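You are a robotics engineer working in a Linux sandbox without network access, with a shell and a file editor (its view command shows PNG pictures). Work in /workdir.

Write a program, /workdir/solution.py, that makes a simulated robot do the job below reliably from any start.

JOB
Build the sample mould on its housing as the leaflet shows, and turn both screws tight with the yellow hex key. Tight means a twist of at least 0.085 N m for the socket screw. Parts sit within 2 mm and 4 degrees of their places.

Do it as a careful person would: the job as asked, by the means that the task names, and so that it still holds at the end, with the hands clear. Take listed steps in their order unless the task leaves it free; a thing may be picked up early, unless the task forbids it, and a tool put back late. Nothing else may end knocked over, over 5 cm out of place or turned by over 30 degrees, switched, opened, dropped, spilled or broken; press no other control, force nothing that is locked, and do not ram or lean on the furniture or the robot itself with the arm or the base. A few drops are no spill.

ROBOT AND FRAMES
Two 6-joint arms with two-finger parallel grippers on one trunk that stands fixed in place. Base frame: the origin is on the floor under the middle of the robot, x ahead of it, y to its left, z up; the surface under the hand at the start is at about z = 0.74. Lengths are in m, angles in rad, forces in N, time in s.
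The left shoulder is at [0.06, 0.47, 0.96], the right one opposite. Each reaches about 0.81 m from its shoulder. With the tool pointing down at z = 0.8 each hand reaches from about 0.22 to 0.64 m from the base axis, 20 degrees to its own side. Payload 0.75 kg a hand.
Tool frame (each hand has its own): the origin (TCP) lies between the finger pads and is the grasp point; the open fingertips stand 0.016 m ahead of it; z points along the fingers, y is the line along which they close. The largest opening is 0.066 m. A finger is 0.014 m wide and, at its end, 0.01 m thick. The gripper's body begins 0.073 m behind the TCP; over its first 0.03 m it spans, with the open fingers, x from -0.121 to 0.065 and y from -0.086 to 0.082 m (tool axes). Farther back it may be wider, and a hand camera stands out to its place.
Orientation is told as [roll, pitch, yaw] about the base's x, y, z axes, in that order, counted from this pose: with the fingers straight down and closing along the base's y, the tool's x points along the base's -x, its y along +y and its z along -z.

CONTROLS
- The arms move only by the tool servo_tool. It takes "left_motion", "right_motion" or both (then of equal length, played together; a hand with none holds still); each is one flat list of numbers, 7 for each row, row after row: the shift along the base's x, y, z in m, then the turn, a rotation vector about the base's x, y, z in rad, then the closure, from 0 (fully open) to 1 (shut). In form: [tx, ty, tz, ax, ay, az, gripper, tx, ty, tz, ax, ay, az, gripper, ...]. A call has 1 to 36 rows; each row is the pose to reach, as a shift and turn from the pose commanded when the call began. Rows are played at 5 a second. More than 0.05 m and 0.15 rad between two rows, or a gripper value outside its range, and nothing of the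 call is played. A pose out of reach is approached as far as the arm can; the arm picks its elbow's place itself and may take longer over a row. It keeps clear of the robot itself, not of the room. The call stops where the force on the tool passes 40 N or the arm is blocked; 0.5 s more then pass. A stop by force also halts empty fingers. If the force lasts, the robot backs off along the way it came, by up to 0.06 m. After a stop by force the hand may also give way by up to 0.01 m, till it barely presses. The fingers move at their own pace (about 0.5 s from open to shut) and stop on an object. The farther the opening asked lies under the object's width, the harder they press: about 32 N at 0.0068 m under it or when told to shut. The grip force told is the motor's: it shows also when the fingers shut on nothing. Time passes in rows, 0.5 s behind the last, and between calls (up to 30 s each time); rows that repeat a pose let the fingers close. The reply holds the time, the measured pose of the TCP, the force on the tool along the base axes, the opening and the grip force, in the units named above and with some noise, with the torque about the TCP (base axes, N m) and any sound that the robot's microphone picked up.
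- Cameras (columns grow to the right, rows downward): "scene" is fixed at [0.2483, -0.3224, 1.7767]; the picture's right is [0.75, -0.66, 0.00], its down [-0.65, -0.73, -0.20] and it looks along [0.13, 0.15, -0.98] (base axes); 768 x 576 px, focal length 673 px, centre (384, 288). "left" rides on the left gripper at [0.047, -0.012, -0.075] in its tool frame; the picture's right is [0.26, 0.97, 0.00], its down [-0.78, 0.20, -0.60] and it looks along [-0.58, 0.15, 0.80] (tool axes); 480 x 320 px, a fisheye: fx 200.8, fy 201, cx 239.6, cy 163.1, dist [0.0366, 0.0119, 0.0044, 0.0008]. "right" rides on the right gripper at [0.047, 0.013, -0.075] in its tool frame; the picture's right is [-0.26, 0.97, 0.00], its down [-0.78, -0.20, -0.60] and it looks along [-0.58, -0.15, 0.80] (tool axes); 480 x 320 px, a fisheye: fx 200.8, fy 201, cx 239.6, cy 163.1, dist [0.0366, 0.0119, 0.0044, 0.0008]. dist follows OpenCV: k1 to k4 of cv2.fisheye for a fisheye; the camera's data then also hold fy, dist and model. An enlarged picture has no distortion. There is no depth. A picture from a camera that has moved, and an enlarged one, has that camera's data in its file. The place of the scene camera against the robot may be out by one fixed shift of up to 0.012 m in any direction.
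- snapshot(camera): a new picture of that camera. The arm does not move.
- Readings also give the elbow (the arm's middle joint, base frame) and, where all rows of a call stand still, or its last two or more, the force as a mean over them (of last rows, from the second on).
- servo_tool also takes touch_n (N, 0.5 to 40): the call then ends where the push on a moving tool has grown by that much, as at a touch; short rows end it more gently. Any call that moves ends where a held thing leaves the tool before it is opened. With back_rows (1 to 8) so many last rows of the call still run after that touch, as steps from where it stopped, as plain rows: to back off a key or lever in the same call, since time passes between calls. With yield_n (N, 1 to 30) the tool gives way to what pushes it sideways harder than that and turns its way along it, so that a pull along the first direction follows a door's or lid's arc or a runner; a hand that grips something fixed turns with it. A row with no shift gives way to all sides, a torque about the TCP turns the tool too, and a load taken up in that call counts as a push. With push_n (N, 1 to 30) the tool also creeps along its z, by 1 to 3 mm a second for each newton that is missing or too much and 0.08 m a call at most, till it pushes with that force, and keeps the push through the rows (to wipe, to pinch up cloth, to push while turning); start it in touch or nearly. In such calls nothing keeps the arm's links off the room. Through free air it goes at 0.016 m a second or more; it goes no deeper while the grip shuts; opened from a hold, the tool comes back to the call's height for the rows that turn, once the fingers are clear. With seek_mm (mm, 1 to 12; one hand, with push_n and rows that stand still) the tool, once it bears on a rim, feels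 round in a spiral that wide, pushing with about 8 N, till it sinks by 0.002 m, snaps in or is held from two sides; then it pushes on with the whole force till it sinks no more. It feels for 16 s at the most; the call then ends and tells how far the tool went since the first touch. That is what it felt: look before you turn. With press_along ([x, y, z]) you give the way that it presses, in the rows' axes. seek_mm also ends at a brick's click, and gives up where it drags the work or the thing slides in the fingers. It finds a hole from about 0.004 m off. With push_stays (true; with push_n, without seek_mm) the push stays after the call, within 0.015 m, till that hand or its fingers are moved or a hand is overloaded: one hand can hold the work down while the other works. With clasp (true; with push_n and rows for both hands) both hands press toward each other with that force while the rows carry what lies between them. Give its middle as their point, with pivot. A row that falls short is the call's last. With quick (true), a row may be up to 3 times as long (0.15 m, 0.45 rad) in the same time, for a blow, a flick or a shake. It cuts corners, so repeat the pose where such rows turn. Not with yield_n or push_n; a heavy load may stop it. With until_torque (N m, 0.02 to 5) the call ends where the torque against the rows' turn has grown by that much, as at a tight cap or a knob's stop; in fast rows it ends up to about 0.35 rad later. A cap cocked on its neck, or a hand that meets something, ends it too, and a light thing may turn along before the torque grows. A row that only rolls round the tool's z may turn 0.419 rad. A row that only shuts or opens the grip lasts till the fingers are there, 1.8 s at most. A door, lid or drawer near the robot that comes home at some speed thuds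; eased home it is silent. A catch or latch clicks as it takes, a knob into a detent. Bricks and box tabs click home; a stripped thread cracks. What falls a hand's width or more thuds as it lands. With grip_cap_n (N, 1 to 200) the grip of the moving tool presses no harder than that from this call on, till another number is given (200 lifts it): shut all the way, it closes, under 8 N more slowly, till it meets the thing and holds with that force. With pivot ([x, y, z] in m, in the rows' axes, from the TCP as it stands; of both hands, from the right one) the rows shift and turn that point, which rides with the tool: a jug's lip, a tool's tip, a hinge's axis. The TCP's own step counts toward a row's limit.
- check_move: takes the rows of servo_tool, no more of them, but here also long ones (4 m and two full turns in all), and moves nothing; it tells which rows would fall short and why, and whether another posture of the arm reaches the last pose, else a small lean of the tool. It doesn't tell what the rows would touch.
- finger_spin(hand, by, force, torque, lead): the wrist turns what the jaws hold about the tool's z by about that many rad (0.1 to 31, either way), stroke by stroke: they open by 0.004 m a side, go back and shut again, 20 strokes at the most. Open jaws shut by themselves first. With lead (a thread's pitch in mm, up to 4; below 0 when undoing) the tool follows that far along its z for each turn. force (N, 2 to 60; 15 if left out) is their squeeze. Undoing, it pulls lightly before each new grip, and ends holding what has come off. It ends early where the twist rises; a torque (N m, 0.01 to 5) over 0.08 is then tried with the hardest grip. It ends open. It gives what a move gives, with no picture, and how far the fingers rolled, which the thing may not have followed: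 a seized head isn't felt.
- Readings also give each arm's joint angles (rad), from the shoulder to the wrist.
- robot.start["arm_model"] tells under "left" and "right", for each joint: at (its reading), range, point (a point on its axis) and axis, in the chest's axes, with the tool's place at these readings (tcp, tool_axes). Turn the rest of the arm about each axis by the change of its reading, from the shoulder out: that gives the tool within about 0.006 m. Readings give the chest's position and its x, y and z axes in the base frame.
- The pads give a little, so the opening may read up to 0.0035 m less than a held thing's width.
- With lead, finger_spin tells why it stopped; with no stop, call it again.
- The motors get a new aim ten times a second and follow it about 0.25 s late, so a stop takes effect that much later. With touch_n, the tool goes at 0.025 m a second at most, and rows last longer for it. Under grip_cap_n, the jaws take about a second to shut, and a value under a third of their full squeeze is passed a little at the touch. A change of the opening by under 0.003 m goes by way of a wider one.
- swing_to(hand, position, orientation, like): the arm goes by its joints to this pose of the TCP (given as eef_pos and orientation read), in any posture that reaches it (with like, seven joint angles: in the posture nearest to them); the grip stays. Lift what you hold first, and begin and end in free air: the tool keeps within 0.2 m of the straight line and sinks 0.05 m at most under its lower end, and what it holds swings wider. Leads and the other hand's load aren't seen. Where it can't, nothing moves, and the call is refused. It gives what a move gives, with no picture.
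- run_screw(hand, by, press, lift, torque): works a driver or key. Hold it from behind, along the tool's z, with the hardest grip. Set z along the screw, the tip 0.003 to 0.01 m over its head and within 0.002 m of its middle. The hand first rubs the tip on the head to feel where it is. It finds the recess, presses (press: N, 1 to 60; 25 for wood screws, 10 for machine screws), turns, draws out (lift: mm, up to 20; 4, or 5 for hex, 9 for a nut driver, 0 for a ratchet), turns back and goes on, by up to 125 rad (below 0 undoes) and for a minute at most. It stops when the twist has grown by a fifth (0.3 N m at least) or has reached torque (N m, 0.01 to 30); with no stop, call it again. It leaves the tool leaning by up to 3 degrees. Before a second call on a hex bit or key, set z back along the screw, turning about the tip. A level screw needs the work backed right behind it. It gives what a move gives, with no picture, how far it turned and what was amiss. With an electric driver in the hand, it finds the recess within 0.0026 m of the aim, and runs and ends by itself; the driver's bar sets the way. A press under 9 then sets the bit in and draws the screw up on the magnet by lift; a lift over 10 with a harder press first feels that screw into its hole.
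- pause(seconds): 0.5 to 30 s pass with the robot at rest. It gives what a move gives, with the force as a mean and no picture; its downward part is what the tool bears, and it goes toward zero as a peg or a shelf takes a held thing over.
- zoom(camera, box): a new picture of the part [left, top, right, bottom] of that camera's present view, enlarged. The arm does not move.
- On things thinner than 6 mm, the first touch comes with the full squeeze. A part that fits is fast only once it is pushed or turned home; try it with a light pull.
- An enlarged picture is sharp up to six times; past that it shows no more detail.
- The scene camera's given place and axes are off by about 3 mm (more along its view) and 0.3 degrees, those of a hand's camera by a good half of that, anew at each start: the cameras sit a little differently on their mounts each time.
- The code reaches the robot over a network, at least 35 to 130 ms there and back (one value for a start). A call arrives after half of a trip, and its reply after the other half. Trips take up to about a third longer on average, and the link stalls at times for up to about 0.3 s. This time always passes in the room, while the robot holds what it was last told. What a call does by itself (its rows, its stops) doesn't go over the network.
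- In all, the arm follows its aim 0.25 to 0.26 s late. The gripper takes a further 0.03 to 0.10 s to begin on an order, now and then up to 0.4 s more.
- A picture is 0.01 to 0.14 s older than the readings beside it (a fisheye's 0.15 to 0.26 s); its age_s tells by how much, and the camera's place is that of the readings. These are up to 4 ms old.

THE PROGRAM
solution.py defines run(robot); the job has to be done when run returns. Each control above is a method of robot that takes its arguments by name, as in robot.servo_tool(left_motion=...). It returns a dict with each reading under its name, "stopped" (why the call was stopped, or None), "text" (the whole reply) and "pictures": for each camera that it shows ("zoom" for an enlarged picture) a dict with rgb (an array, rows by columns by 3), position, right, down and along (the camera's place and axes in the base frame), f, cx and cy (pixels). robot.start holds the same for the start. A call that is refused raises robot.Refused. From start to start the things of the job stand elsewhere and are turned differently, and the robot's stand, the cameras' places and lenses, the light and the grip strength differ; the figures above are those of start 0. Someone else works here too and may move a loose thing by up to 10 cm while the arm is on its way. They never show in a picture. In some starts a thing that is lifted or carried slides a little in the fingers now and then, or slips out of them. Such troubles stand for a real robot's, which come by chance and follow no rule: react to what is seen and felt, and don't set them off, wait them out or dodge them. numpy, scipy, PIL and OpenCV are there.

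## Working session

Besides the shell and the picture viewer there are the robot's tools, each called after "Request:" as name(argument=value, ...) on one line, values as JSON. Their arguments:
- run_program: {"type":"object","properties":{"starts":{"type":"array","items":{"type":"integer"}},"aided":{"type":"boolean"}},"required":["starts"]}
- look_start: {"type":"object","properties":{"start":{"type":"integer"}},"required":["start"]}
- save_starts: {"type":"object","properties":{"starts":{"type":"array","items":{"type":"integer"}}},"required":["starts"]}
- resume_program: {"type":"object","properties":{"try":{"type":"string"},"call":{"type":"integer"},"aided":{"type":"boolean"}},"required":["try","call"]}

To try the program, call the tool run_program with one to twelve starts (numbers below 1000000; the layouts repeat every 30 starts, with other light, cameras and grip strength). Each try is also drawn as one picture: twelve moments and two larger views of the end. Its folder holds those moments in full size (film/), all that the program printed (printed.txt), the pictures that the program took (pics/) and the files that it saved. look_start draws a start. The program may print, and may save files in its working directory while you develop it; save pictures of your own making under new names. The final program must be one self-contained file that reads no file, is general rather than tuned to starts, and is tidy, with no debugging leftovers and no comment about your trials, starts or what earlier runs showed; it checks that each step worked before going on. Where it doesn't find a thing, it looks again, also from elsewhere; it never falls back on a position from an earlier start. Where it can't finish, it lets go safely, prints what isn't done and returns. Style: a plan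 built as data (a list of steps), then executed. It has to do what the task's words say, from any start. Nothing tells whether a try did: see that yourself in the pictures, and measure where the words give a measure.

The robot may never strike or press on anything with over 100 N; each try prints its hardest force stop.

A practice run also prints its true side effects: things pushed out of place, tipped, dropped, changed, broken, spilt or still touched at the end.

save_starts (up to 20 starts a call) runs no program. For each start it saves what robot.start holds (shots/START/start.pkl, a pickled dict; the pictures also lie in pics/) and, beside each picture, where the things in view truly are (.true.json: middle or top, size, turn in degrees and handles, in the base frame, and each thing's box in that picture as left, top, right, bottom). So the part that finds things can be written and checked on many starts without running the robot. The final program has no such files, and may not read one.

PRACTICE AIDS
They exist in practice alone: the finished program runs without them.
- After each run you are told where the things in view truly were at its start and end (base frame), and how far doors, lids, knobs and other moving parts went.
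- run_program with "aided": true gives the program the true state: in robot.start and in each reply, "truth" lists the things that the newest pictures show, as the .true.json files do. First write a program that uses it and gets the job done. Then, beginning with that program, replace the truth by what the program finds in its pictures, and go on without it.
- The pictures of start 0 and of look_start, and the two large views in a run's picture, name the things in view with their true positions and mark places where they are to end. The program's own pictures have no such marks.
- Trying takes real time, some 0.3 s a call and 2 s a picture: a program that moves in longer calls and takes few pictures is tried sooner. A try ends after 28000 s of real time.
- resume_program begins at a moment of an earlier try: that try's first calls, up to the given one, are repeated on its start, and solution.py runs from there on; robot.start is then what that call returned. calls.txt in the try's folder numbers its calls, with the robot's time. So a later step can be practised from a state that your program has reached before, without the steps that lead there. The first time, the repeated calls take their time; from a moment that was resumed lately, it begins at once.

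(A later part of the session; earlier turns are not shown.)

```bash
cd /workdir; ls; wc -l src/*.py; cat mk.sh; cat src/a_kin.py src/b_shape.py
```

```text
__pycache__
cam0.pkl
dev.py
e10.py
e11.py
e12.py
e2.py
e3.py
e4.py
e5.py
e6.py
e7.py
e8.py
e9.py
err0.pkl
err30.pkl
err60.pkl
g1.py
g10.py
g11.py
g12.py
g13.py
g14.py
g15.py
g2.py
g3.py
g4.py
g5.py
g6.py
g7.py
g8.py
g9.py
hs.py
lg.py
map0.pkl
meas.py
mk.sh
mont.py
pics
rect.py
runs
shots
sim1.py
solution.py
src
src_old
start0
t1.py
t2.py
t3.py
t4.py
tab.py
v
  154 src/a_kin.py
  165 src/b_shape.py
  237 src/c_fit.py
  131 src/d_models.py
   51 src/e_belief.py
  218 src/f_arm.py
  239 src/g_cell.py
  147 src/h_grips.py
  105 src/j_handle.py
  111 src/k_build.py
   41 src/x_exp.py
  112 src/y_dev.py
 1711 total
#!/bin/bash
cd /workdir; cat src/[a-w]_*.py src/y_dev.py "$@" > solution.py; python3 -m py_compile solution.py && wc -l solution.py
from collections import namedtuple
from functools import cached_property, lru_cache
from itertools import product

import cv2
import numpy as np
from scipy.linalg import block_diag
from scipy.spatial import ConvexHull
from scipy.spatial.transform import Rotation

# ---------------------------------------------------------------- rigid motions

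UP = np.array([0.0, 0.0, 1.0])
TOOL_DOWN = np.diag([-1.0, 1.0, -1.0])
MM = 0.001
DEG = np.pi / 180


def rot(vector):
    return cv2.Rodrigues(np.asarray(vector, float).reshape(3, 1))[0]


def rotvec(matrix):
    return Rotation.from_matrix(matrix[:3, :3]).as_rotvec()


def pose(position=(0, 0, 0), axes=None):
    T = np.eye(4)
    T[:3, 3] = position
    if axes is not None:
        T[:3, :3] = axes
    return T


def flat(position, yaw):
    return pose(position, rot(UP * yaw))


def inv(T):
    return pose(-T[:3, :3].T @ T[:3, 3], T[:3, :3].T)


def carry(T, points):
    return np.asarray(points, float) @ T[:3, :3].T + T[:3, 3]


def shifted(T, shift):
    return pose(T[:3, 3] + shift, T[:3, :3])


def turned(T, vector, about):
    R = rot(vector)
    return pose(about + R @ (T[:3, 3] - about), R @ T[:3, :3])


def between(A, B, share):
    turn = rotvec(B[:3, :3] @ A[:3, :3].T)
    return pose(A[:3, 3] + share * (B[:3, 3] - A[:3, 3]), rot(turn * share) @ A[:3, :3])


def gap(A, B):
    """The shift and the turn that lead from A to B, as one vector of six."""
    return np.r_[B[:3, 3] - A[:3, 3], rotvec(B[:3, :3] @ A[:3, :3].T)]


def nudged(T, step):
    return pose(T[:3, 3] + step[:3], rot(step[3:]) @ T[:3, :3])


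def norm(v):
    return float(np.linalg.norm(v))


def unit(v):
    return np.asarray(v, float) / max(norm(v), 1e-12)


def wrap(angle, period=2 * np.pi):
    return (angle + period / 2) % period - period / 2


def yaw_of(T):
    return np.arctan2(T[1, 0], T[0, 0])


def tilt_of(T):
    return np.arccos(np.clip(T[2, 2], -1, 1))


def heading(angle):
    return np.array([np.cos(angle), np.sin(angle), 0.0])


# ---------------------------------------------------------------- kinematics

class Chain:
    """Forward and inverse kinematics of one arm, built from the robot's arm model."""

    REAL = [0, 1, 3, 4, 5, 6]

    def __init__(self, model, chest):
        points = np.array(model['point'])[self.REAL] + chest
        self.limits = np.array(model['range'])[self.REAL]
        self.sign = np.sign(model['axis'][0][2])
        self.shoulder = points[1]
        self.upper = norm(points[2] - points[1])
        self.fore = norm(points[4] - points[2])
        self.hand = norm(np.array(model['tcp']) + chest - points[4])
        arm = points[2] - points[1]
        outward = heading(self.sign * model['at'][0])
        self.crook = np.arctan2(arm @ outward, arm[2]) - model['at'][1]

    def frames(self, q):
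        """The tool's pose and, for each joint, a point on its axis and the axis."""
        R1 = rot(UP * self.sign * q[0])
        side = R1[:, 1]
        elbow = self.shoulder + self.upper * (rot(side * (q[1] + self.crook)) @ UP)
        R3 = R1 @ rot([0, q[1] + q[2], 0])
        wrist = elbow + self.fore * R3[:, 2]
        R4 = R3 @ rot([0, 0, self.sign * q[3]])
        R5 = R4 @ rot([0, q[4], 0])
        R6 = R5 @ rot([0, 0, self.sign * q[5]])
        points = np.array([self.shoulder, self.shoulder, elbow, wrist, wrist, wrist])
        axes = np.array([UP * self.sign, side, side, self.sign * R3[:, 2], R4[:, 1], self.sign * R5[:, 2]])
        return pose(wrist + self.hand * R6[:, 2], R6), points, axes

    def fk(self, q):
        return self.frames(q)[0]

    def jacobian(self, q, point=(0, 0, 0)):
        T, points, axes = self.frames(q)
        return np.vstack([np.cross(axes, carry(T, point) - points).T, axes.T])

    def postures(self, poses):
        """Joint angles with the elbow up and the wrist unflipped, for any array of poses; NaN beyond reach."""
        d = np.moveaxis(poses[..., :3, 3] - self.hand * poses[..., :3, 2] - self.shoulder, -1, 0)
        cosine = ((d ** 2).sum(0) - self.upper ** 2 - self.fore ** 2) / (2 * self.upper * self.fore)
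        bend = np.arccos(np.where(np.abs(cosine) < 1, cosine, np.nan))
        swing = np.arctan2(d[1], d[0])
        lean = np.arctan2(np.hypot(d[0], d[1]), d[2]) - np.arctan2(
            self.fore * np.sin(bend), self.upper + self.fore * cosine)
        x, y, z = np.moveaxis(poses[..., :3, :3], (-2, -1), (0, 1))
        x, y = np.cos(swing) * x + np.sin(swing) * y, np.cos(swing) * y - np.sin(swing) * x
        x, z = np.cos(lean + bend) * x - np.sin(lean + bend) * z, np.sin(lean + bend) * x + np.cos(lean + bend) * z
        return np.stack([self.sign * swing, lean - self.crook, bend + self.crook, self.sign * np.arctan2(y[2], x[2]),
                         np.arccos(np.clip(z[2], -1, 1)), self.sign * np.arctan2(z[1], -z[0])], -1)

    def ik(self, T):
        q = self.postures(T)
        return None if np.isnan(q).any() else q

    def room(self, q):
        """How far the nearest joint is from its end."""
        return np.minimum(q - self.limits[:, 0], self.limits[:, 1] - q).min(-1)


# ---------------------------------------------------------------- shapes

class Solid:
    """A convex body, kept as the planes of its faces."""

    def __init__(self, corners):
        self.corners = np.asarray(corners, float)
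        self.planes = np.unique(np.round(ConvexHull(self.corners).equations, 7), axis=0)
        self.middle = (self.corners.min(0) + self.corners.max(0)) / 2
        self.radius = np.linalg.norm(self.corners - self.middle, axis=1).max()

    def skeleton(self, step):
        """Points along the edges."""
        hull = ConvexHull(self.corners)
        points = [self.corners[hull.vertices]]
        for k, others in enumerate(hull.neighbors):
            for n in others[others > k]:
                a, b = self.corners[np.intersect1d(hull.simplices[k], hull.simplices[n])]
                if hull.equations[k, :3] @ hull.equations[n, :3] < 0.999 and norm(b - a) > step:
                    points.append(np.linspace(a, b, int(norm(b - a) / step) + 2)[1:-1])
        return np.vstack(points)

    def outside(self, point):
        return (self.planes[:, :3] @ point + self.planes[:, 3]).max()

    def hides(self, eye, points, grown):
        at_eye = self.planes[:, :3] @ eye + self.planes[:, 3] - grown
        rate = (points - eye) @ self.planes[:, :3].T
        with np.errstate(divide='ignore', invalid='ignore'):
            t = -at_eye / rate
        enter = np.where(rate < 0, t, 0).max(1)
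        leave = np.where(rate > 0, t, 1).min(1)
        return np.maximum(enter, 0) < np.minimum(leave, 1)


def box_corners(xs, ys, zs):
    return np.array([[x, y, z] for x in xs for y in ys for z in zs], float)


class Shape:
    """The visible edges of a thing and the solids that it fills. Sizes are given in mm."""

    def __init__(self, grain=6):
        self.lines, self.rings, self.flanks, self.solids = [], [], [], []
        self.grain = grain * MM

    def solid(self, corners):
        self.solids.append(Solid(np.asarray(corners, float) * MM))
        return self

    def outline(self, corners, closed=True):
        corners = np.asarray(corners, float) * MM
        ends = np.roll(corners, -1, 0) if closed else corners[1:]
        self.lines += list(zip(corners, ends))
        return self

    def rectangle(self, xs, ys, z):
        return self.outline([(xs[0], ys[0], z), (xs[1], ys[0], z), (xs[1], ys[1], z), (xs[0], ys[1], z)])

    def block(self, xs, ys, zs, filled=True):
        for z in zs:
            self.rectangle(xs, ys, z)
        for x in xs:
            for y in ys:
                self.outline([(x, y, zs[0]), (x, y, zs[1])], closed=False)
        return self.solid(box_corners(xs, ys, zs)) if filled else self

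    def ring(self, x, y, z, diameter):
        self.rings.append((np.array([x, y, z]) * MM, diameter / 2 * MM))
        return self

    def rod(self, x, y, zs, diameter, top=None, rims=(True, True)):
        """An upright cylinder or, with another diameter at its top, a cone."""
        widths = (diameter, top or diameter)
        self.flanks.append([(np.array([x, y, z]) * MM, d / 2 * MM) for z, d in zip(zs, widths)])
        for z, d, rim in zip(zs, widths, rims):
            if rim:
                self.ring(x, y, z, d)
        angles = np.arange(12) * np.pi / 6
        return self.solid([(x + d / 2 * np.cos(a), y + d / 2 * np.sin(a), z)
                           for z, d in zip(zs, widths) for a in angles])

    @cached_property
    def corners(self):
        points = np.vstack([solid.corners for solid in self.solids])
        return points[ConvexHull(points).vertices]

    @cached_property
    def middle(self):
        return (self.corners.min(0) + self.corners.max(0)) / 2

    @cached_property
    def radius(self):
        return np.linalg.norm(self.corners - self.middle, axis=1).max()

    @cached_property
    def skeleton(self):
        return np.vstack([solid.skeleton(max(self.grain, solid.radius / 8)) for solid in self.solids])

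    @cached_property
    def planes(self):
        most = max(len(solid.planes) for solid in self.solids)
        return np.stack([np.resize(solid.planes, (most, 4)) for solid in self.solids], 1)

    def distance(self, points, within):
        """How near the nearest of the points comes, up to a limit; below zero inside."""
        points = points[((points - self.middle) ** 2).sum(1) < (self.radius + within) ** 2]
        if not len(points):
            return within
        return min(within, (self.planes[..., :3] @ points.T + self.planes[..., 3:]).max(0).min())

    def edge_points(self, eye, step):
        """Points on the edges as seen from the eye, their directions and the number of each one's edge."""
        lines = list(self.lines)
        for (low, r_low), (high, r_high) in self.flanks:
            away = max(norm((eye - low)[:2]), 1e-9)
            height = (eye - low)[2] / (high - low)[2]
            cosine = (r_low + (r_high - r_low) * height) / away
            if abs(cosine) < 0.9:
                for side in (-1, 1):
                    out = heading(np.arctan2(eye[1] - low[1], eye[0] - low[0]) + side * np.arccos(cosine))
                    lines.append((low + r_low * out, high + r_high * out))
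        points, directions = [], []
        for a, b in lines:
            count = int(np.clip(norm(b - a) / step, 1, 80))
            points.append(a + (np.arange(count)[:, None] + 0.5) / count * (b - a))
            directions.append(np.tile(unit(b - a), (count, 1)))
        for middle, radius in self.rings:
            count = 2 * int(np.clip(2 * np.pi * radius / step, 5, 24))
            angles = np.arange(count) * 2 * np.pi / count
            cos, sin, zero = np.cos(angles), np.sin(angles), np.zeros(count)
            points.append(middle + radius * np.c_[cos, sin, zero])
            directions.append(np.c_[-sin, cos, zero])
        numbers = np.repeat(np.arange(len(points)), [len(p) for p in points])
        return np.vstack(points), np.vstack(directions), numbers


class Node:
    """A pose, relative to a parent if there is one."""

    def __init__(self, T, parent=None, shape=None):
        self.T, self.parent, self.shape = T, parent, shape

    @property
    def world(self):
        return self.T if self.parent is None else self.parent.world @ self.T

    def lineage(self):
        return [self] + ([] if self.parent is None else self.parent.lineage())

    def sensitivity(self):
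        """How the pose, in its own axes, changes with the numbers that the belief keeps for it."""
        return np.eye(6)

    def correct(self, step):
        self.T = self.T @ pose(step[:3], rot(step[3:]))


def spread_of(shift_mm, turn_deg, axes=np.eye(3)):
    """The covariance of a pose that may be off by so much along and about these axes."""
    sizes = np.r_[np.ones(3) * shift_mm * MM, np.ones(3) * turn_deg * DEG]
    both = block_diag(axes, axes)
    return both @ np.diag(sizes ** 2 + 1e-12) @ both.T
```

```bash
cd /workdir; cat src/c_fit.py src/d_models.py
```

```text
# ---------------------------------------------------------------- pictures and edge fitting

DIRECTIONS = 8


def camera_pose(picture):
    axes = np.array([picture['right'], picture['down'], picture['along']], float).T
    u, _, vt = np.linalg.svd(axes)
    return pose(picture['position'], u @ vt)


class View:
    """An undistorted picture, the node of its camera and the things that may block it."""

    def __init__(self, picture, node, screens=()):
        self.rgb = np.asarray(picture['rgb'])[..., :3].astype(np.float32)
        self.f = float(picture['f'])
        self.centre = np.array([picture['cx'], picture['cy']], float) - 0.5
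        self.size = np.array(self.rgb.shape[1::-1])
        self.node, self.screens = node, list(screens)
        self.smooth = cv2.GaussianBlur(self.rgb, (0, 0), 0.8)
        self.maps = {}

    def project(self, points):
        local = carry(inv(self.node.world), points)
        depth = np.maximum(local[..., 2:], 1e-4)
        return self.centre + self.f * local[..., :2] / depth, local[..., 2]

    def inside(self, pixels, border=3):
        return np.all((pixels > border) & (pixels < self.size - 1 - border), -1)

    def on_plane(self, pixels, height):
        T = self.node.world
        flat_rays = (np.asarray(pixels, float) - self.centre) / self.f
        rays = np.concatenate([flat_rays, np.ones_like(flat_rays[..., :1])], -1) @ T[:3, :3].T
        return T[:3, 3] + rays * ((height - T[2, 3]) / rays[..., 2:])

    def colours(self, pixels):
        pixels = np.asarray(pixels, np.float32)
        grid = pixels.reshape(len(pixels), -1, 2)
        found = cv2.remap(self.smooth, grid[..., 0], grid[..., 1], cv2.INTER_LINEAR, borderMode=cv2.BORDER_REPLICATE)
        return found.reshape(pixels.shape[:-1] + (3,))

    def edge_evidence(self, blur, directions, pixels):
        """How much of an edge lies across these directions near these pixels."""
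        if 0 not in self.maps:
            self.maps[0] = oriented_edges(self.smooth)
        shrink = max(1, blur // 2)
        if blur not in self.maps:
            kernel = np.ones((2 * int(blur / 2 + 0.5) + 1,) * 2, np.uint8)
            self.maps[blur] = np.array([
                cv2.GaussianBlur(cv2.dilate(m, kernel)[::shrink, ::shrink], (0, 0), 0.6 * blur / shrink)
                for m in self.maps[0]])
        maps = self.maps[blur]
        columns, rows = (np.clip((pixels[..., k] / shrink + 0.5).astype(np.int32), 0, maps.shape[2 - k] - 1)
                         for k in (0, 1))
        return maps[directions, rows, columns]

    def clear(self, points, things):
        return in_sight(self.node.world[:3, 3], points, [(t.shape, t.world) for t in things], self.screens)


def in_sight(eye, points, bodies, screens):
    """Which points no body and no screen hides from the eye. Screens are less exact, so they count as larger."""
    seen = np.ones(len(points), bool)
    lengths = np.linalg.norm(points - eye, axis=1)
    rays = (points - eye) / lengths[:, None]

    def passing(middle, radius):
        along = np.clip(rays @ middle, 0, lengths)
        return seen & (middle @ middle - along * (2 * rays @ middle - along) < (radius + 2 * MM) ** 2)

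    for (shape, T), grown in [(b, -0.12 * MM) for b in bodies] + [(s, 1.2 * MM) for s in screens]:
        if not shape.solids or not passing(carry(T, shape.middle) - eye, shape.radius).any():
            continue
        local_eye, local = (eye - T[:3, 3]) @ T[:3, :3], (points - T[:3, 3]) @ T[:3, :3]
        for solid in shape.solids:
            near = passing(carry(T, solid.middle) - eye, solid.radius)
            if near.any() and solid.outside(local_eye) > grown:
                seen[near] = ~solid.hides(local_eye, local[near], grown)
    return seen


def oriented_edges(image, level=3.0):
    gx = cv2.Sobel(image, cv2.CV_32F, 1, 0, scale=1 / 8)
    gy = cv2.Sobel(image, cv2.CV_32F, 0, 1, scale=1 / 8)
    xx, yy, xy = (cv2.GaussianBlur(m.mean(2), (0, 0), 0.7) for m in (gx * gx, gy * gy, gx * gy))
    strength = np.sqrt(np.hypot(xx - yy, 2 * xy))
    weight = strength ** 2 / (strength ** 2 + level ** 2)
    cos, sin = (xx - yy) / (strength ** 2 + 1e-6), 2 * xy / (strength ** 2 + 1e-6)
    angles = np.arange(DIRECTIONS, dtype=np.float32) * np.float32(2 * np.pi / DIRECTIONS)
    return np.array([weight * np.maximum(cos * np.cos(a) + sin * np.sin(a), 0) ** 2 for a in angles], np.float32)


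class Trace:
    """The edge points of one thing in one view, and how they move with the free nodes."""

    def __init__(self, view, thing, others, free, spacing):
        camera, T = view.node.world, thing.world
        eye = carry(inv(T), camera[:3, 3])
        step = spacing * max(norm(eye) - 0.03, 0.05) / view.f
        points, directions, numbers = thing.shape.edge_points(eye, step)
        points, directions = carry(T, points), directions @ T[:3, :3].T
        pixels, depth = view.project(points)
        along = view.project(points + 1e-4 * directions)[0] - pixels
        speed = np.linalg.norm(along, axis=1)
        keep = view.inside(pixels) & (depth > 0.02) & (speed * depth > 0.2e-4 * view.f)
        keep[keep] = view.clear(points[keep], others)
        self.view, self.thing = view, thing
        self.pixels, self.numbers, points = pixels[keep], numbers[keep], points[keep]
        self.along = along[keep] / speed[keep, None]
        self.normals = self.along[:, ::-1] * [-1, 1]
        slope = (self.pixels - view.centre) / view.f
        lens = (camera[:3, :2].T[None] - slope[..., None] * camera[:3, 2]) * (view.f / depth[keep])[:, None, None]
        self.motion = np.zeros((len(points), 2, 6 * len(free)))
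        for k, node in enumerate(free):
            sign = (node in thing.lineage()) - (node in view.node.lineage())
            if sign:
                W = node.world
                arms = np.cross((points - W[:3, 3])[:, None], lens)
                self.motion[..., 6 * k:6 * k + 6] = sign * np.concatenate([lens @ W[:3, :3], arms @ W[:3, :3]], -1)
        self.rows = np.einsum('ni,nij->nj', self.normals, self.motion)

    def search(self, reach):
        """The strongest few edges along each point's normal: their offsets and how sure each is."""
        steps = np.arange(-reach - 1.5, reach + 1.6, 0.5)
        line = self.pixels[:, None] + steps[None, :, None] * self.normals[:, None]
        profile = sum(self.view.colours(line + s * self.along[:, None]) for s in (-1.5, 0, 1.5)) / 3
        slope = np.sqrt(((profile[:, 2:] - profile[:, :-2]) ** 2).mean(-1))
        left, middle, right = slope[:, :-2], slope[:, 1:-1], slope[:, 2:]
        peaks = np.where((middle > left) & (middle >= right), middle, 0)
        best = np.argsort(-peaks, 1)[:, :4]
        a, b, c, height = (np.take_along_axis(m, best, 1) for m in (left, middle, right, peaks))
        self.offsets = steps[2:-2][best] + 0.25 * (c - a) / np.maximum(2 * b - a - c, 1e-3) * (height > 0)
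        self.sureness = height ** 2 / (height ** 2 + 2.5 ** 2) * np.sqrt(height / np.maximum(height[:, :1], 1e-6))


class Fit:
    """Moves the free nodes until the things' edges lie on the edges in the views."""

    def __init__(self, views, things, free, prior, blockers=()):
        self.views, self.things, self.free = list(views), list(things), list(free)
        self.blockers = list(dict.fromkeys(self.things + list(blockers)))
        self.start = [node.T.copy() for node in self.free]
        self.prior = self.covariance = prior
        self.support, self.seen = {}, {}

    def traces(self, spacing):
        found = [Trace(view, thing, self.blockers, self.free, spacing) for view in self.views for thing in self.things]
        return [trace for trace in found if len(trace.pixels) > 2]

    def offset(self):
        steps = [inv(T) @ node.T for T, node in zip(self.start, self.free)]
        return np.concatenate([np.r_[S[:3, 3], rotvec(S)] for S in steps])

    def move(self, step):
        for node, part in zip(self.free, step.reshape(-1, 6)):
            Node.correct(node, part)

    def undo(self):
        for T, node in zip(self.start, self.free):
            node.T = T.copy()

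    def run(self, tries=800):
        """Search as widely as the prior asks for, then refine."""
        traces = self.traces(9)
        if traces:
            root = np.linalg.cholesky(self.prior)
            rows = np.vstack([t.rows for t in traces]) @ root
            sweeps, ways = np.linalg.svd(rows / np.sqrt(len(rows)), full_matrices=False)[1:]
            if norm(sweeps) > 2.5:
                self.rough(traces, root @ ways[sweeps > 0.5][:8].T, norm(sweeps), tries)
            self.fine((7, 4, 3) if norm(sweeps) > 1.2 else (4, 3))
        return self

    def rough(self, traces, root, sweep, tries):
        """A random search over the prior, narrowing round the best guesses."""
        random = np.random.default_rng(0)
        size = root.shape[1]
        guesses = random.standard_normal((tries, size)) * random.choice([0.7, 1.4], (tries, 1))
        guesses[0] = 0
        count = sum(len(t.pixels) for t in traces)
        for blur in [b for b in (12, 8, 8, 5, 5, 3, 3, 2, 2) if b <= max(3, 0.7 * sweep)]:
            score = -0.004 * (guesses ** 2).sum(1)
            for t in traces:
                kind = np.round(np.arctan2(t.normals[:, 1], t.normals[:, 0]) / np.pi * DIRECTIONS).astype(int)
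                moves = (t.motion @ root).reshape(-1, size).astype(np.float32)
                at = (guesses.astype(np.float32) @ moves.T).reshape(tries, -1, 2) + t.pixels.astype(np.float32)
                score = score + t.view.edge_evidence(blur, kind % DIRECTIONS, at).sum(1) / count
            best = guesses[np.argsort(-score)[:tries // 25]]
            parents = best[(random.random(tries) ** 2 * len(best)).astype(int)]
            mix = best[random.integers(len(best), size=tries)] - best[random.integers(len(best), size=tries)]
            guesses = parents + mix * random.random((tries, 1)) * 0.7 + random.standard_normal((tries, size)) * min(
                0.3, 0.25 * blur / sweep)
            guesses[:len(best)] = best
        self.move(root @ guesses[0])

    def fine(self, reaches=(8, 4, 3)):
        """Least squares on the edges found near each point, each weighed by how well it agrees."""
        information = np.linalg.inv(self.prior)
        for reach in reaches:
            traces = self.traces(5)
            self.support, self.seen = dict.fromkeys(self.things, 0.0), dict.fromkeys(self.things, 0)
            if not traces:
                break
            for t in traces:
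                t.search(reach)
            rows = np.vstack([t.rows for t in traces])
            offsets = np.vstack([t.offsets for t in traces])
            sureness = np.vstack([t.sureness for t in traces])
            share = np.concatenate([1 / np.sqrt(np.bincount(t.numbers)[t.numbers]) for t in traces])
            pull, step = information @ self.offset(), np.zeros(len(information))
            for width in np.geomspace(reach / 2, max(0.8, reach / 6), 7):
                misses = offsets - (rows @ step)[:, None]
                likely = sureness * np.exp(-0.5 * (misses / width) ** 2)
                weights = likely / (likely.sum(1, keepdims=True) + 0.15)
                scaled = weights * share[:, None] / max(0.6, 0.5 * width) ** 2
                normal = rows.T @ (rows * scaled.sum(1)[:, None]) + information
                step = np.linalg.solve(normal, rows.T @ (scaled * offsets).sum(1) - pull)
            self.covariance = np.linalg.inv(normal)
            self.move(step)
            hits = (sureness * np.exp(-0.5 * (misses / 1.2) ** 2)).max(1)
            for t, part in zip(traces, np.split(hits, np.cumsum([len(t.pixels) for t in traces]))):
                self.support[t.thing] += part.sum()
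                self.seen[t.thing] += len(part)
        return self

    def quality(self, things=None):
        """The share of the things' visible edges that the views bear out."""
        things = self.things if things is None else things
        return sum(self.support.get(t, 0) for t in things) / (sum(self.seen.get(t, 0) for t in things) + 5)

    def spread(self, node):
        k = 6 * self.free.index(node)
        return self.covariance[k:k + 6, k:k + 6]


# ---------------------------------------------------------------- the things of the job, in mm

TABLE = 0.74


def plate_shape(half_length, height, holes):
    shape = Shape().block((-half_length, half_length), (-25, 25), (0, height))
    for x, diameter in holes:
        for side in {x, -x}:
            shape.ring(side, 0, height, diameter)
    return shape


def core_plate_shape():
    shape = Shape().block((-70, 70), (-25, 25), (0, 20), filled=False)
    shape.block((-23.5, 23.5), (-16.5, 16.5), (12, 20), filled=False)
    shape.solid(box_corners((-70, 70), (-25, 25), (0, 12)))
    for side in (-1, 1):
        shape.solid(box_corners((side * 23.5, side * 70), (-25, 25), (0, 20)))
        shape.solid(box_corners((-70, 70), (side * 16.5, side * 25), (0, 20)))
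        shape.ring(side * 38, 0, 20, 11).ring(side * 13, 0, 12, 7)
    return shape


def insert_shape():
    shape = Shape().block((-23, 23), (-16, 16), (0, 16))
    for side in (-1, 1):
        shape.rectangle((side * 6, side * 20), (-11, 11), 16).ring(side * 13, 0, 14.5, 7)
    shape.solids = [Solid(box_corners((-23, 23), (-16, 16), (0, 14.4)) * MM)]
    for side in (-1, 1):
        shape.solid(box_corners((-23, 23), (side * 11, side * 16), (0, 16)))
        shape.solid(box_corners((side * 20, side * 23), (-16, 16), (0, 16)))
    return shape


def bush_shape():
    shape = Shape().rod(0, 0, (0, 11.5), 12).block((-27, 27), (-13, 13), (11.5, 19.2)).rod(0, 0, (19.2, 25.7), 18)
    return shape.ring(18, 0, 19.2, 7.4).ring(-18, 0, 19.2, 7.4)


def key_shape():
    shape = Shape().rod(0, 0, (0, 88), 5.3, rims=(True, False))
    for y in (-7, 7):
        for z in (89, 103):
            shape.outline([(-31, y, z), (31, y, z)], closed=False)
    for x in (-35, 35):
        for y in (-6, 6):
            shape.outline([(x, y, 91), (x, y, 101)], closed=False)
        for z in (90, 102):
            shape.outline([(x, -5, z), (x, 5, z)], closed=False)
    return shape.solid(box_corners((-35, 35), (-7, 7), (89, 103)))


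def housing_shape():
    shape = Shape().block((-99.7, 99.7), (-44.6, 44.6), (0, 15.7))
    for side in (-1, 1):
        shape.block((side * 52.3, side * 69.9), (-24.7, 24.7), (15.7, 66))
        shape.rod(side * 38, 0, (15.7, 99.5), 9.8, rims=(True, False))
        shape.rod(side * 38, 0, (99.5, 103.7), 9.8, top=5.5, rims=(False, True))
        for y in (-36, 36):
            shape.ring(side * 91, y, 18, 4).ring(side * 91, y, 17, 8)
    return shape


def pin_rack_shape():
    shape = Shape().block((-70, 70), (-16, 16), (0, 11.9))
    for x in (16, 58):
        shape.rod(x, 0, (11.9, 23), 8.7)
    return shape.ring(-55, 0, 11.9, 11).ring(-18, 0, 11.9, 11)


def screw_rack_shape():
    shape = Shape().block((-85, 85), (-16, 16), (0, 19.9))
    return shape.ring(-45, 0, 19.9, 13).ring(20, 0, 19.9, 7).ring(65, 0, 19.9, 7)


def leaflet_shape():
    return Shape(20).solid([(x, y, z) for x in (-210, 210) for y, z in ((-97, 0), (97, 0), (56, 265), (62, 265))])


SHAPES = {
    'ejector plate': plate_shape(50, 10, [(38, 11), (13, 11)]),
    'retainer plate': plate_shape(50, 10, [(38, 11), (13, 7)]),
    'core plate': core_plate_shape(),
    'cavity plate': plate_shape(70, 20, [(38, 11), (18, 6.5), (0, 13)]),
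    'insert': insert_shape(),
    'bush': bush_shape(),
    'pin': Shape().rod(0, 0, (0, 5), 10).rod(0, 0, (5, 70.3), 6, rims=(True, False)).ring(0, 0, 71, 4.6),
    'spring': Shape().rod(0, 0, (0, 29), 19.6).ring(0, 0, 29, 11.7).ring(0, 0, 0, 11.7),
    'screw': Shape().rod(0, 0, (0, 14), 5.8, rims=(True, False)).rod(0, 0, (14, 19.7), 10).ring(0, 0, 20, 6.3),
    'key': key_shape(),
    'housing': housing_shape(),
    'pin rack': pin_rack_shape(),
    'screw rack': screw_rack_shape(),
    'leaflet': leaflet_shape(),
    'key stand': Shape().block((-18, 18), (-18, 18), (0, 45)).ring(0, 0, 45, 7.4),
}

FINGER_SECTIONS = [(15, -2, 8.5, 0, 2.5), (-35, -22, 26, 4, 24), (-52, -25, 31, 5, 27), (-73, -22, 27, 6, 27)]
FINGER_EDGES = [[(7.5, -0.17, 15), (-0.9, -0.17, 15)], [(-2.5, 0.15, 12.2), (-15.7, 3.84, -20)],
                [(8.4, 4, 13), (13.05, 13.56, -10)]]
PAD = ((-7, 7), (0, 10), (-5, 16))
HAND_BLOCKS = [((-20, 24), (-82, 82), (-105, -73)), ((-38, 32), (-82, 82), (-112, -90)),
               ((-40, 20), (-22, 22), (-140, -100)), ((-121, -62), (-26, 26), (-142, -93)),
               ((-70, -35), (-20, 20), (-138, -110)), ((-33, 33), (-33, 33), (-230, -135))]


@lru_cache(None)
def hand_shape(opening, camera_side):
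    """The gripper at this opening, with its camera as the last solid."""
    shape = Shape(5)
    for side in (-1, 1):
        shape.solid([(x, side * (opening / 2 + y), z) for z, back, front, inner, outer in FINGER_SECTIONS
                     for x in (back, front) for y in (inner, outer)])
        shape.solid((box_corners(*PAD) + [0, opening / 2, 0]) * [1, side, 1])
    for block in HAND_BLOCKS:
        shape.solid(box_corners(*block))
    return shape.solid(box_corners((22, 65), (-14 * camera_side - 12, -14 * camera_side + 12), (-95, -71)))


def fingertip_shape(opening):
    shape = Shape()
    for side, edge in product((-1, 1), FINGER_EDGES):
        shape.outline((np.array(edge) + [0, opening / 2, 0]) * [1, side, 1], closed=False)
    return shape


PLATFORM = Shape(30).solid(box_corners((-300, 193), (-610, 610), (700, 846)))
LINK_SHAPE = Shape(30).solid(box_corners((-45, 45), (-45, 45), (-20, 300)))
```

```bash
cd /workdir; cat src/e_belief.py src/f_arm.py
```

```text
# ---------------------------------------------------------------- what is known, and how well

class Belief:
    """The joint covariance of all poses and of the arms' errors: an extended Kalman filter."""

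    def __init__(self):
        self.P = np.zeros((0, 0))
        self.slots = {}

    def enter(self, node, spread):
        """Start afresh with this node."""
        if node not in self.slots:
            self.slots[node] = slice(len(self.P), len(self.P) + len(spread))
            self.P = block_diag(self.P, spread)
        self.fade(node, np.zeros(len(spread)), spread)

    def loosen(self, node, spread):
        self.fade(node, np.ones(len(spread)), spread)

    def fade(self, node, kept, spread):
        slot = self.slots[node]
        self.P[slot] *= kept[:, None]
        self.P[:, slot] *= kept
        self.P[slot, slot] += spread

    def sensitivity(self, nodes):
        G = np.zeros((6 * len(nodes), len(self.P)))
        for k, node in enumerate(nodes):
            G[6 * k:6 * k + 6, self.slots[node]] = node.sensitivity()
        return G

    def spread(self, nodes):
        G = self.sensitivity(nodes)
        return G @ self.P @ G.T + 1e-12 * np.eye(len(G))

    def fit(self, views, things, blockers=()):
        nodes = [n for node in list(things) + [view.node for view in views] for n in node.lineage()]
        free = [node for node in dict.fromkeys(nodes) if node in self.slots]
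        return Fit(views, things, free, self.spread(free), blockers)

    def absorb(self, fit):
        """Take over a fit's result, and what follows from it for everything else."""
        offset = fit.offset()
        fit.undo()
        gain = np.linalg.solve(fit.prior, self.sensitivity(fit.free) @ self.P).T
        self.P -= gain @ (fit.prior - fit.covariance) @ gain.T
        self.P = (self.P + self.P.T) / 2
        for node, slot in self.slots.items():
            node.correct(gain[slot] @ offset)


# ---------------------------------------------------------------- the arms

WIDEST = 0.066
ERROR_SIZES = np.r_[np.array([0.7, 0.7, 0.7, 1.0, 3.0, 3.0]) * DEG, np.ones(3) * 8 * MM]
WOBBLE = np.r_[np.ones(3) * 1.0 * MM, np.ones(3) * 0.3 * DEG]
JITTER = np.r_[np.ones(3) * 0.1 * MM, np.ones(3) * 0.05 * DEG]
AIM_WEIGHTS = np.array([1, 1, 0.4, 0.025, 0.025, 0.025])
JOINT_COSTS = np.array([0.1, 0.05, 0.05, 0.14, 0.14, 0.03])
CREEP_SHARES = np.array([0.85, 0.8, 0.7, 0.6, 0.6, 0.6])
CREEP_STEPS = np.array([0.5, 1.2, 1.65, 2, 2, 2]) * 1e-3


class Trouble(Exception):
    """A step went wrong in a way that another go may mend."""


class Arm(Node):
    """One arm; the node is the pose where its tool truly is.

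    The errors are the offsets of the six joints, the shift of the arm's base, and a rest that
    changes with the posture. The joints stick and sag, so each one is commanded beyond its aim.
    """

    def __init__(self, robot, side, belief):
        super().__init__(np.eye(4))
        self.robot, self.side, self.belief = robot, side, belief
        self.sign = 1 if side == 'left' else -1
        self.chain = Chain(robot.start['arm_model'][side], np.array(robot.start['chest position']))
        self.errors = np.zeros(15)
        self.learnt, self.urge, self.restless = np.zeros((2, 6)), np.zeros(6), False
        self.opening, self.held, self.gripped, self.other = WIDEST, None, 0.0, None
        self.q = self.command = np.array(robot.start[side + '_joint angles'])[Chain.REAL]
        belief.enter(self, np.diag(np.r_[ERROR_SIZES, WOBBLE] ** 2))
        self.sense(robot.start)
        picture = robot.start['pictures'][side]
        self.camera = Node(inv(self.T) @ camera_pose(picture), self)
        self.lens = picture['f'], np.array([picture['cx'], picture['cy']]), np.array(picture['rgb'].shape[1::-1])
        belief.enter(self.camera, spread_of((2, 2, 3), 0.2))

    def true_pose(self, q):
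        return nudged(shifted(self.chain.fk(q + self.errors[:6]), self.errors[6:9]), self.errors[9:])

    def joints_for(self, T):
        """The joint readings at which the tool is truly at this pose, or None."""
        q = self.chain.ik(shifted(nudged(T, -self.errors[9:]), -self.errors[6:9]))
        return None if q is None else q - self.errors[:6]

    def sensitivity(self):
        G = np.c_[self.chain.jacobian(self.q + self.errors[:6]), np.eye(6)[:, :3], np.eye(6)]
        return block_diag(self.T[:3, :3].T, self.T[:3, :3].T) @ G

    def correct(self, step):
        self.errors += step
        self.T = self.true_pose(self.q)

    def sense(self, reply):
        axes = Rotation.from_euler('xyz', reply[self.side + '_orientation']).as_matrix() @ TOOL_DOWN
        coarse = np.array(reply[self.side + '_joint angles'])[Chain.REAL]
        q = self.chain.ik(pose(reply[self.side + '_eef_pos'], axes))
        q = coarse if q is None or np.abs(q - coarse).max() > 0.1 else q
        kept = np.exp(-norm(q - self.q) / 0.6)
        self.errors[9:] *= kept
        self.belief.fade(self, np.r_[np.ones(9), np.full(6, kept)],
                         np.diag(np.r_[np.zeros(9), WOBBLE ** 2 * (1 - kept ** 2) + JITTER ** 2]))
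        self.q, self.T = q, self.true_pose(q)
        self.width = reply[self.side + '_grip_width']
        self.wrench = np.r_[reply[self.side + '_wrist_force'], reply[self.side + '_torque']]
        self.shape = hand_shape(round(self.width / MM), self.sign)

    def call(self, control, **arguments):
        reply = getattr(self.robot, control)(**arguments)
        self.sense(reply)
        self.other.sense(reply)
        self.restless, self.urge = True, np.zeros(6)
        return reply

    def rest(self):
        """Take the strain off the joints, which would go on creeping towards their commands."""
        if self.restless:
            self.swing(self.q - self.band(self.q).mean(0))
            self.restless = False

    def bodies(self, q=None, loaded=True):
        """The shapes of the hand, of the two links and of the load, each with its pose."""
        q = self.q if q is None else q
        T, (_, points, axes) = self.true_pose(q), self.chain.frames(q)
        found = [(self.shape, T)]
        for a, b in (points[1:3], points[2:4]):
            along = unit(b - a)
            found.append((LINK_SHAPE, pose(a, np.c_[np.cross(axes[1], along), axes[1], along])))
        return found + ([(self.held.shape, T @ self.held.T)] if self.held and loaded else [])

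    def band(self, q):
        """By how much each joint ends beyond its command when it turns forward (first row) and backward."""
        T, points, _ = self.chain.frames(q)
        reach = norm(((T[:3, 3] + points[3]) / 2 - points[0])[:2])
        middle = np.array([0, 1 + 48 * reach, 7, 0, 0, 0]) * 1e-3
        half = np.array([3, 10 + 23 * reach, 10.5, 3.5, 5, 4]) * 1e-3
        return np.array([middle - half, middle + half]) + self.learnt

    def play(self, commands, openings=None):
        """Send joint commands as rows of poses."""
        openings = [self.opening] * len(commands) if openings is None else openings
        rows, last = [], self.command
        for command, opening in zip(commands, openings):
            step = gap(self.chain.fk(last), self.chain.fk(command))
            count = 1 + int(max(norm(step[:3]) / 0.044, norm(step[3:]) / 0.14))
            rows += [(last + (command - last) * (k + 1) / count, opening) for k in range(count)]
            last = command
        for first in range(0, len(rows), 36):
            begin = self.chain.fk(self.command)
            motion = [np.r_[gap(begin, self.chain.fk(command)), np.clip(1 - opening / WIDEST, 0, 1)]
                      for command, opening in rows[first:first + 36]]
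            self.command, self.opening = rows[first:first + 36][-1]
            self.check(self.call('servo_tool', **{self.side + '_motion': np.concatenate(motion).tolist()}))

    def swing(self, command):
        """Send one joint command. This is far more exact than a row."""
        T = self.chain.fk(command)
        try:
            reply = self.call('swing_to', hand=self.side, position=T[:3, 3].tolist(),
                              orientation=Rotation.from_matrix(T[:3, :3] @ TOOL_DOWN).as_euler('xyz').tolist(),
                              like=np.insert(command, 2, 0).tolist())
        except self.robot.Refused:
            return self.play([command])
        self.command = command
        self.check(reply)

    def check(self, reply):
        if reply['stopped']:
            self.command = self.q
            self.learnt[:] = 0
        if self.held and self.width < self.gripped - 1.8 * MM:
            raise Trouble(f'the {self.held.kind} has left the {self.side} hand')
        if reply['stopped']:
            raise Trouble(f'the {self.side} hand was stopped: {reply["stopped"]}')

    def commands_for(self, path):
        """The commands that give these joint readings, and which way each joint turns last (or 0)."""
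        lag, anchor, ways, commands = self.q - self.command, self.q, np.zeros(6), []
        for q in path:
            turning = np.abs(q - anchor) > 0.3e-3
            ways = np.where(turning, np.sign(q - anchor), ways)
            anchor = np.where(turning, q, anchor)
            command = q - np.where(ways == 0, lag, np.where(ways > 0, *self.band(q)))
            command[2] = max(command[2], self.chain.crook + 0.08)
            commands.append(command)
        return commands, ways

    def follow(self, path):
        """Go through these joint readings, one to a row."""
        self.learnt *= 0.5
        self.play(self.commands_for(path)[0])

    def step_to(self, q, free=True):
        """One short move. In free air, learn from where the joints end."""
        before = self.q
        (command,), ways = self.commands_for([q])
        slack = command - (q - before) - self.command
        if np.abs(q - before).max() > 8e-3 and np.abs(slack).max() > 12e-3:
            self.swing(self.command + 0.85 * slack)
        self.swing(command)
        if free:
            stuck = (self.q - before) * ways < np.minimum(0.3 * np.abs(q - before), 1.5e-3)
            news = (self.q - q) * np.abs(ways) - stuck * ways * 0.05 * np.ptp(self.band(q), axis=0)
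            self.learnt += np.where(ways > 0, [news, 0.3 * news], [0.3 * news, news])
            self.learnt = np.clip(self.learnt, -0.02, 0.02)

    def line_to(self, T, stride):
        """The joint readings along a straight line, so many metres apart."""
        step = gap(self.T, T)
        count = 1 + int(max(norm(step[:3]) / stride, norm(step[3:]) / (4 * stride)))
        path = [self.joints_for(between(self.T, T, (k + 1) / count)) for k in range(count)]
        if any(q is None for q in path) or np.abs(np.diff([self.q] + path, axis=0)).max() > 1.5:
            raise Trouble(f'the {self.side} hand cannot reach that far')
        return path

    def glide(self, T, stride=0.025, free=True):
        for q in self.line_to(T, stride):
            self.step_to(q, free)

    def miss(self, T, point):
        return np.r_[carry(T, point) - carry(self.T, point), gap(self.T, T)[3:]]

    def creep(self, T, point):
        """One step of a slow servo that brings a point of the tool to its place in this pose."""
        A = self.chain.jacobian(self.q + self.errors[:6], point) * AIM_WEIGHTS[:, None]
        step = np.linalg.solve(A.T @ A + np.diag(JOINT_COSTS ** 2), A.T @ (self.miss(T, point) * AIM_WEIGHTS))
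        urge = np.clip(np.where(step * self.urge > 0, self.urge + 0.28 * step, 1e-6 * step), -0.012, 0.012)
        band = self.band(self.q)
        lead = CREEP_SHARES * np.ptp(band, axis=0) / 2 * np.clip(step / CREEP_STEPS, -1, 1)
        self.swing(self.q - band.mean(0) + lead + 0.52 * step + urge)
        self.urge = urge

    def settle(self, T, point, sideways, height, tries=8):
        """Creep till the point is within so many mm of its place."""
        for _ in range(tries):
            miss = self.miss(T, point) / MM
            if norm(miss[:2]) < sideways and abs(miss[2]) < height:
                return
            self.creep(T, point)

    def grip(self, opening, pace=0.008):
        """Open or shut the fingers, by so many metres a row."""
        self.rest()
        count = int(np.clip(abs(opening - self.width) / pace, 1, 8))
        self.play([self.command] * (count + 2), list(np.linspace(self.width, opening, count + 1)[1:]) + [opening] * 2)
        return self.width

    def fisheye(self, points, T=None):
        """Where points lie in the hand camera's picture."""
        f, centre, _ = self.lens
        local = carry(inv((self.T if T is None else T) @ self.camera.T), points)
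        aside = np.linalg.norm(local[:, :2], axis=1, keepdims=True) + 1e-9
        angle = np.arctan2(aside, local[:, 2:])
        return centre + f * angle * (1 + 0.04 * angle ** 2) * local[:, :2] / aside
```

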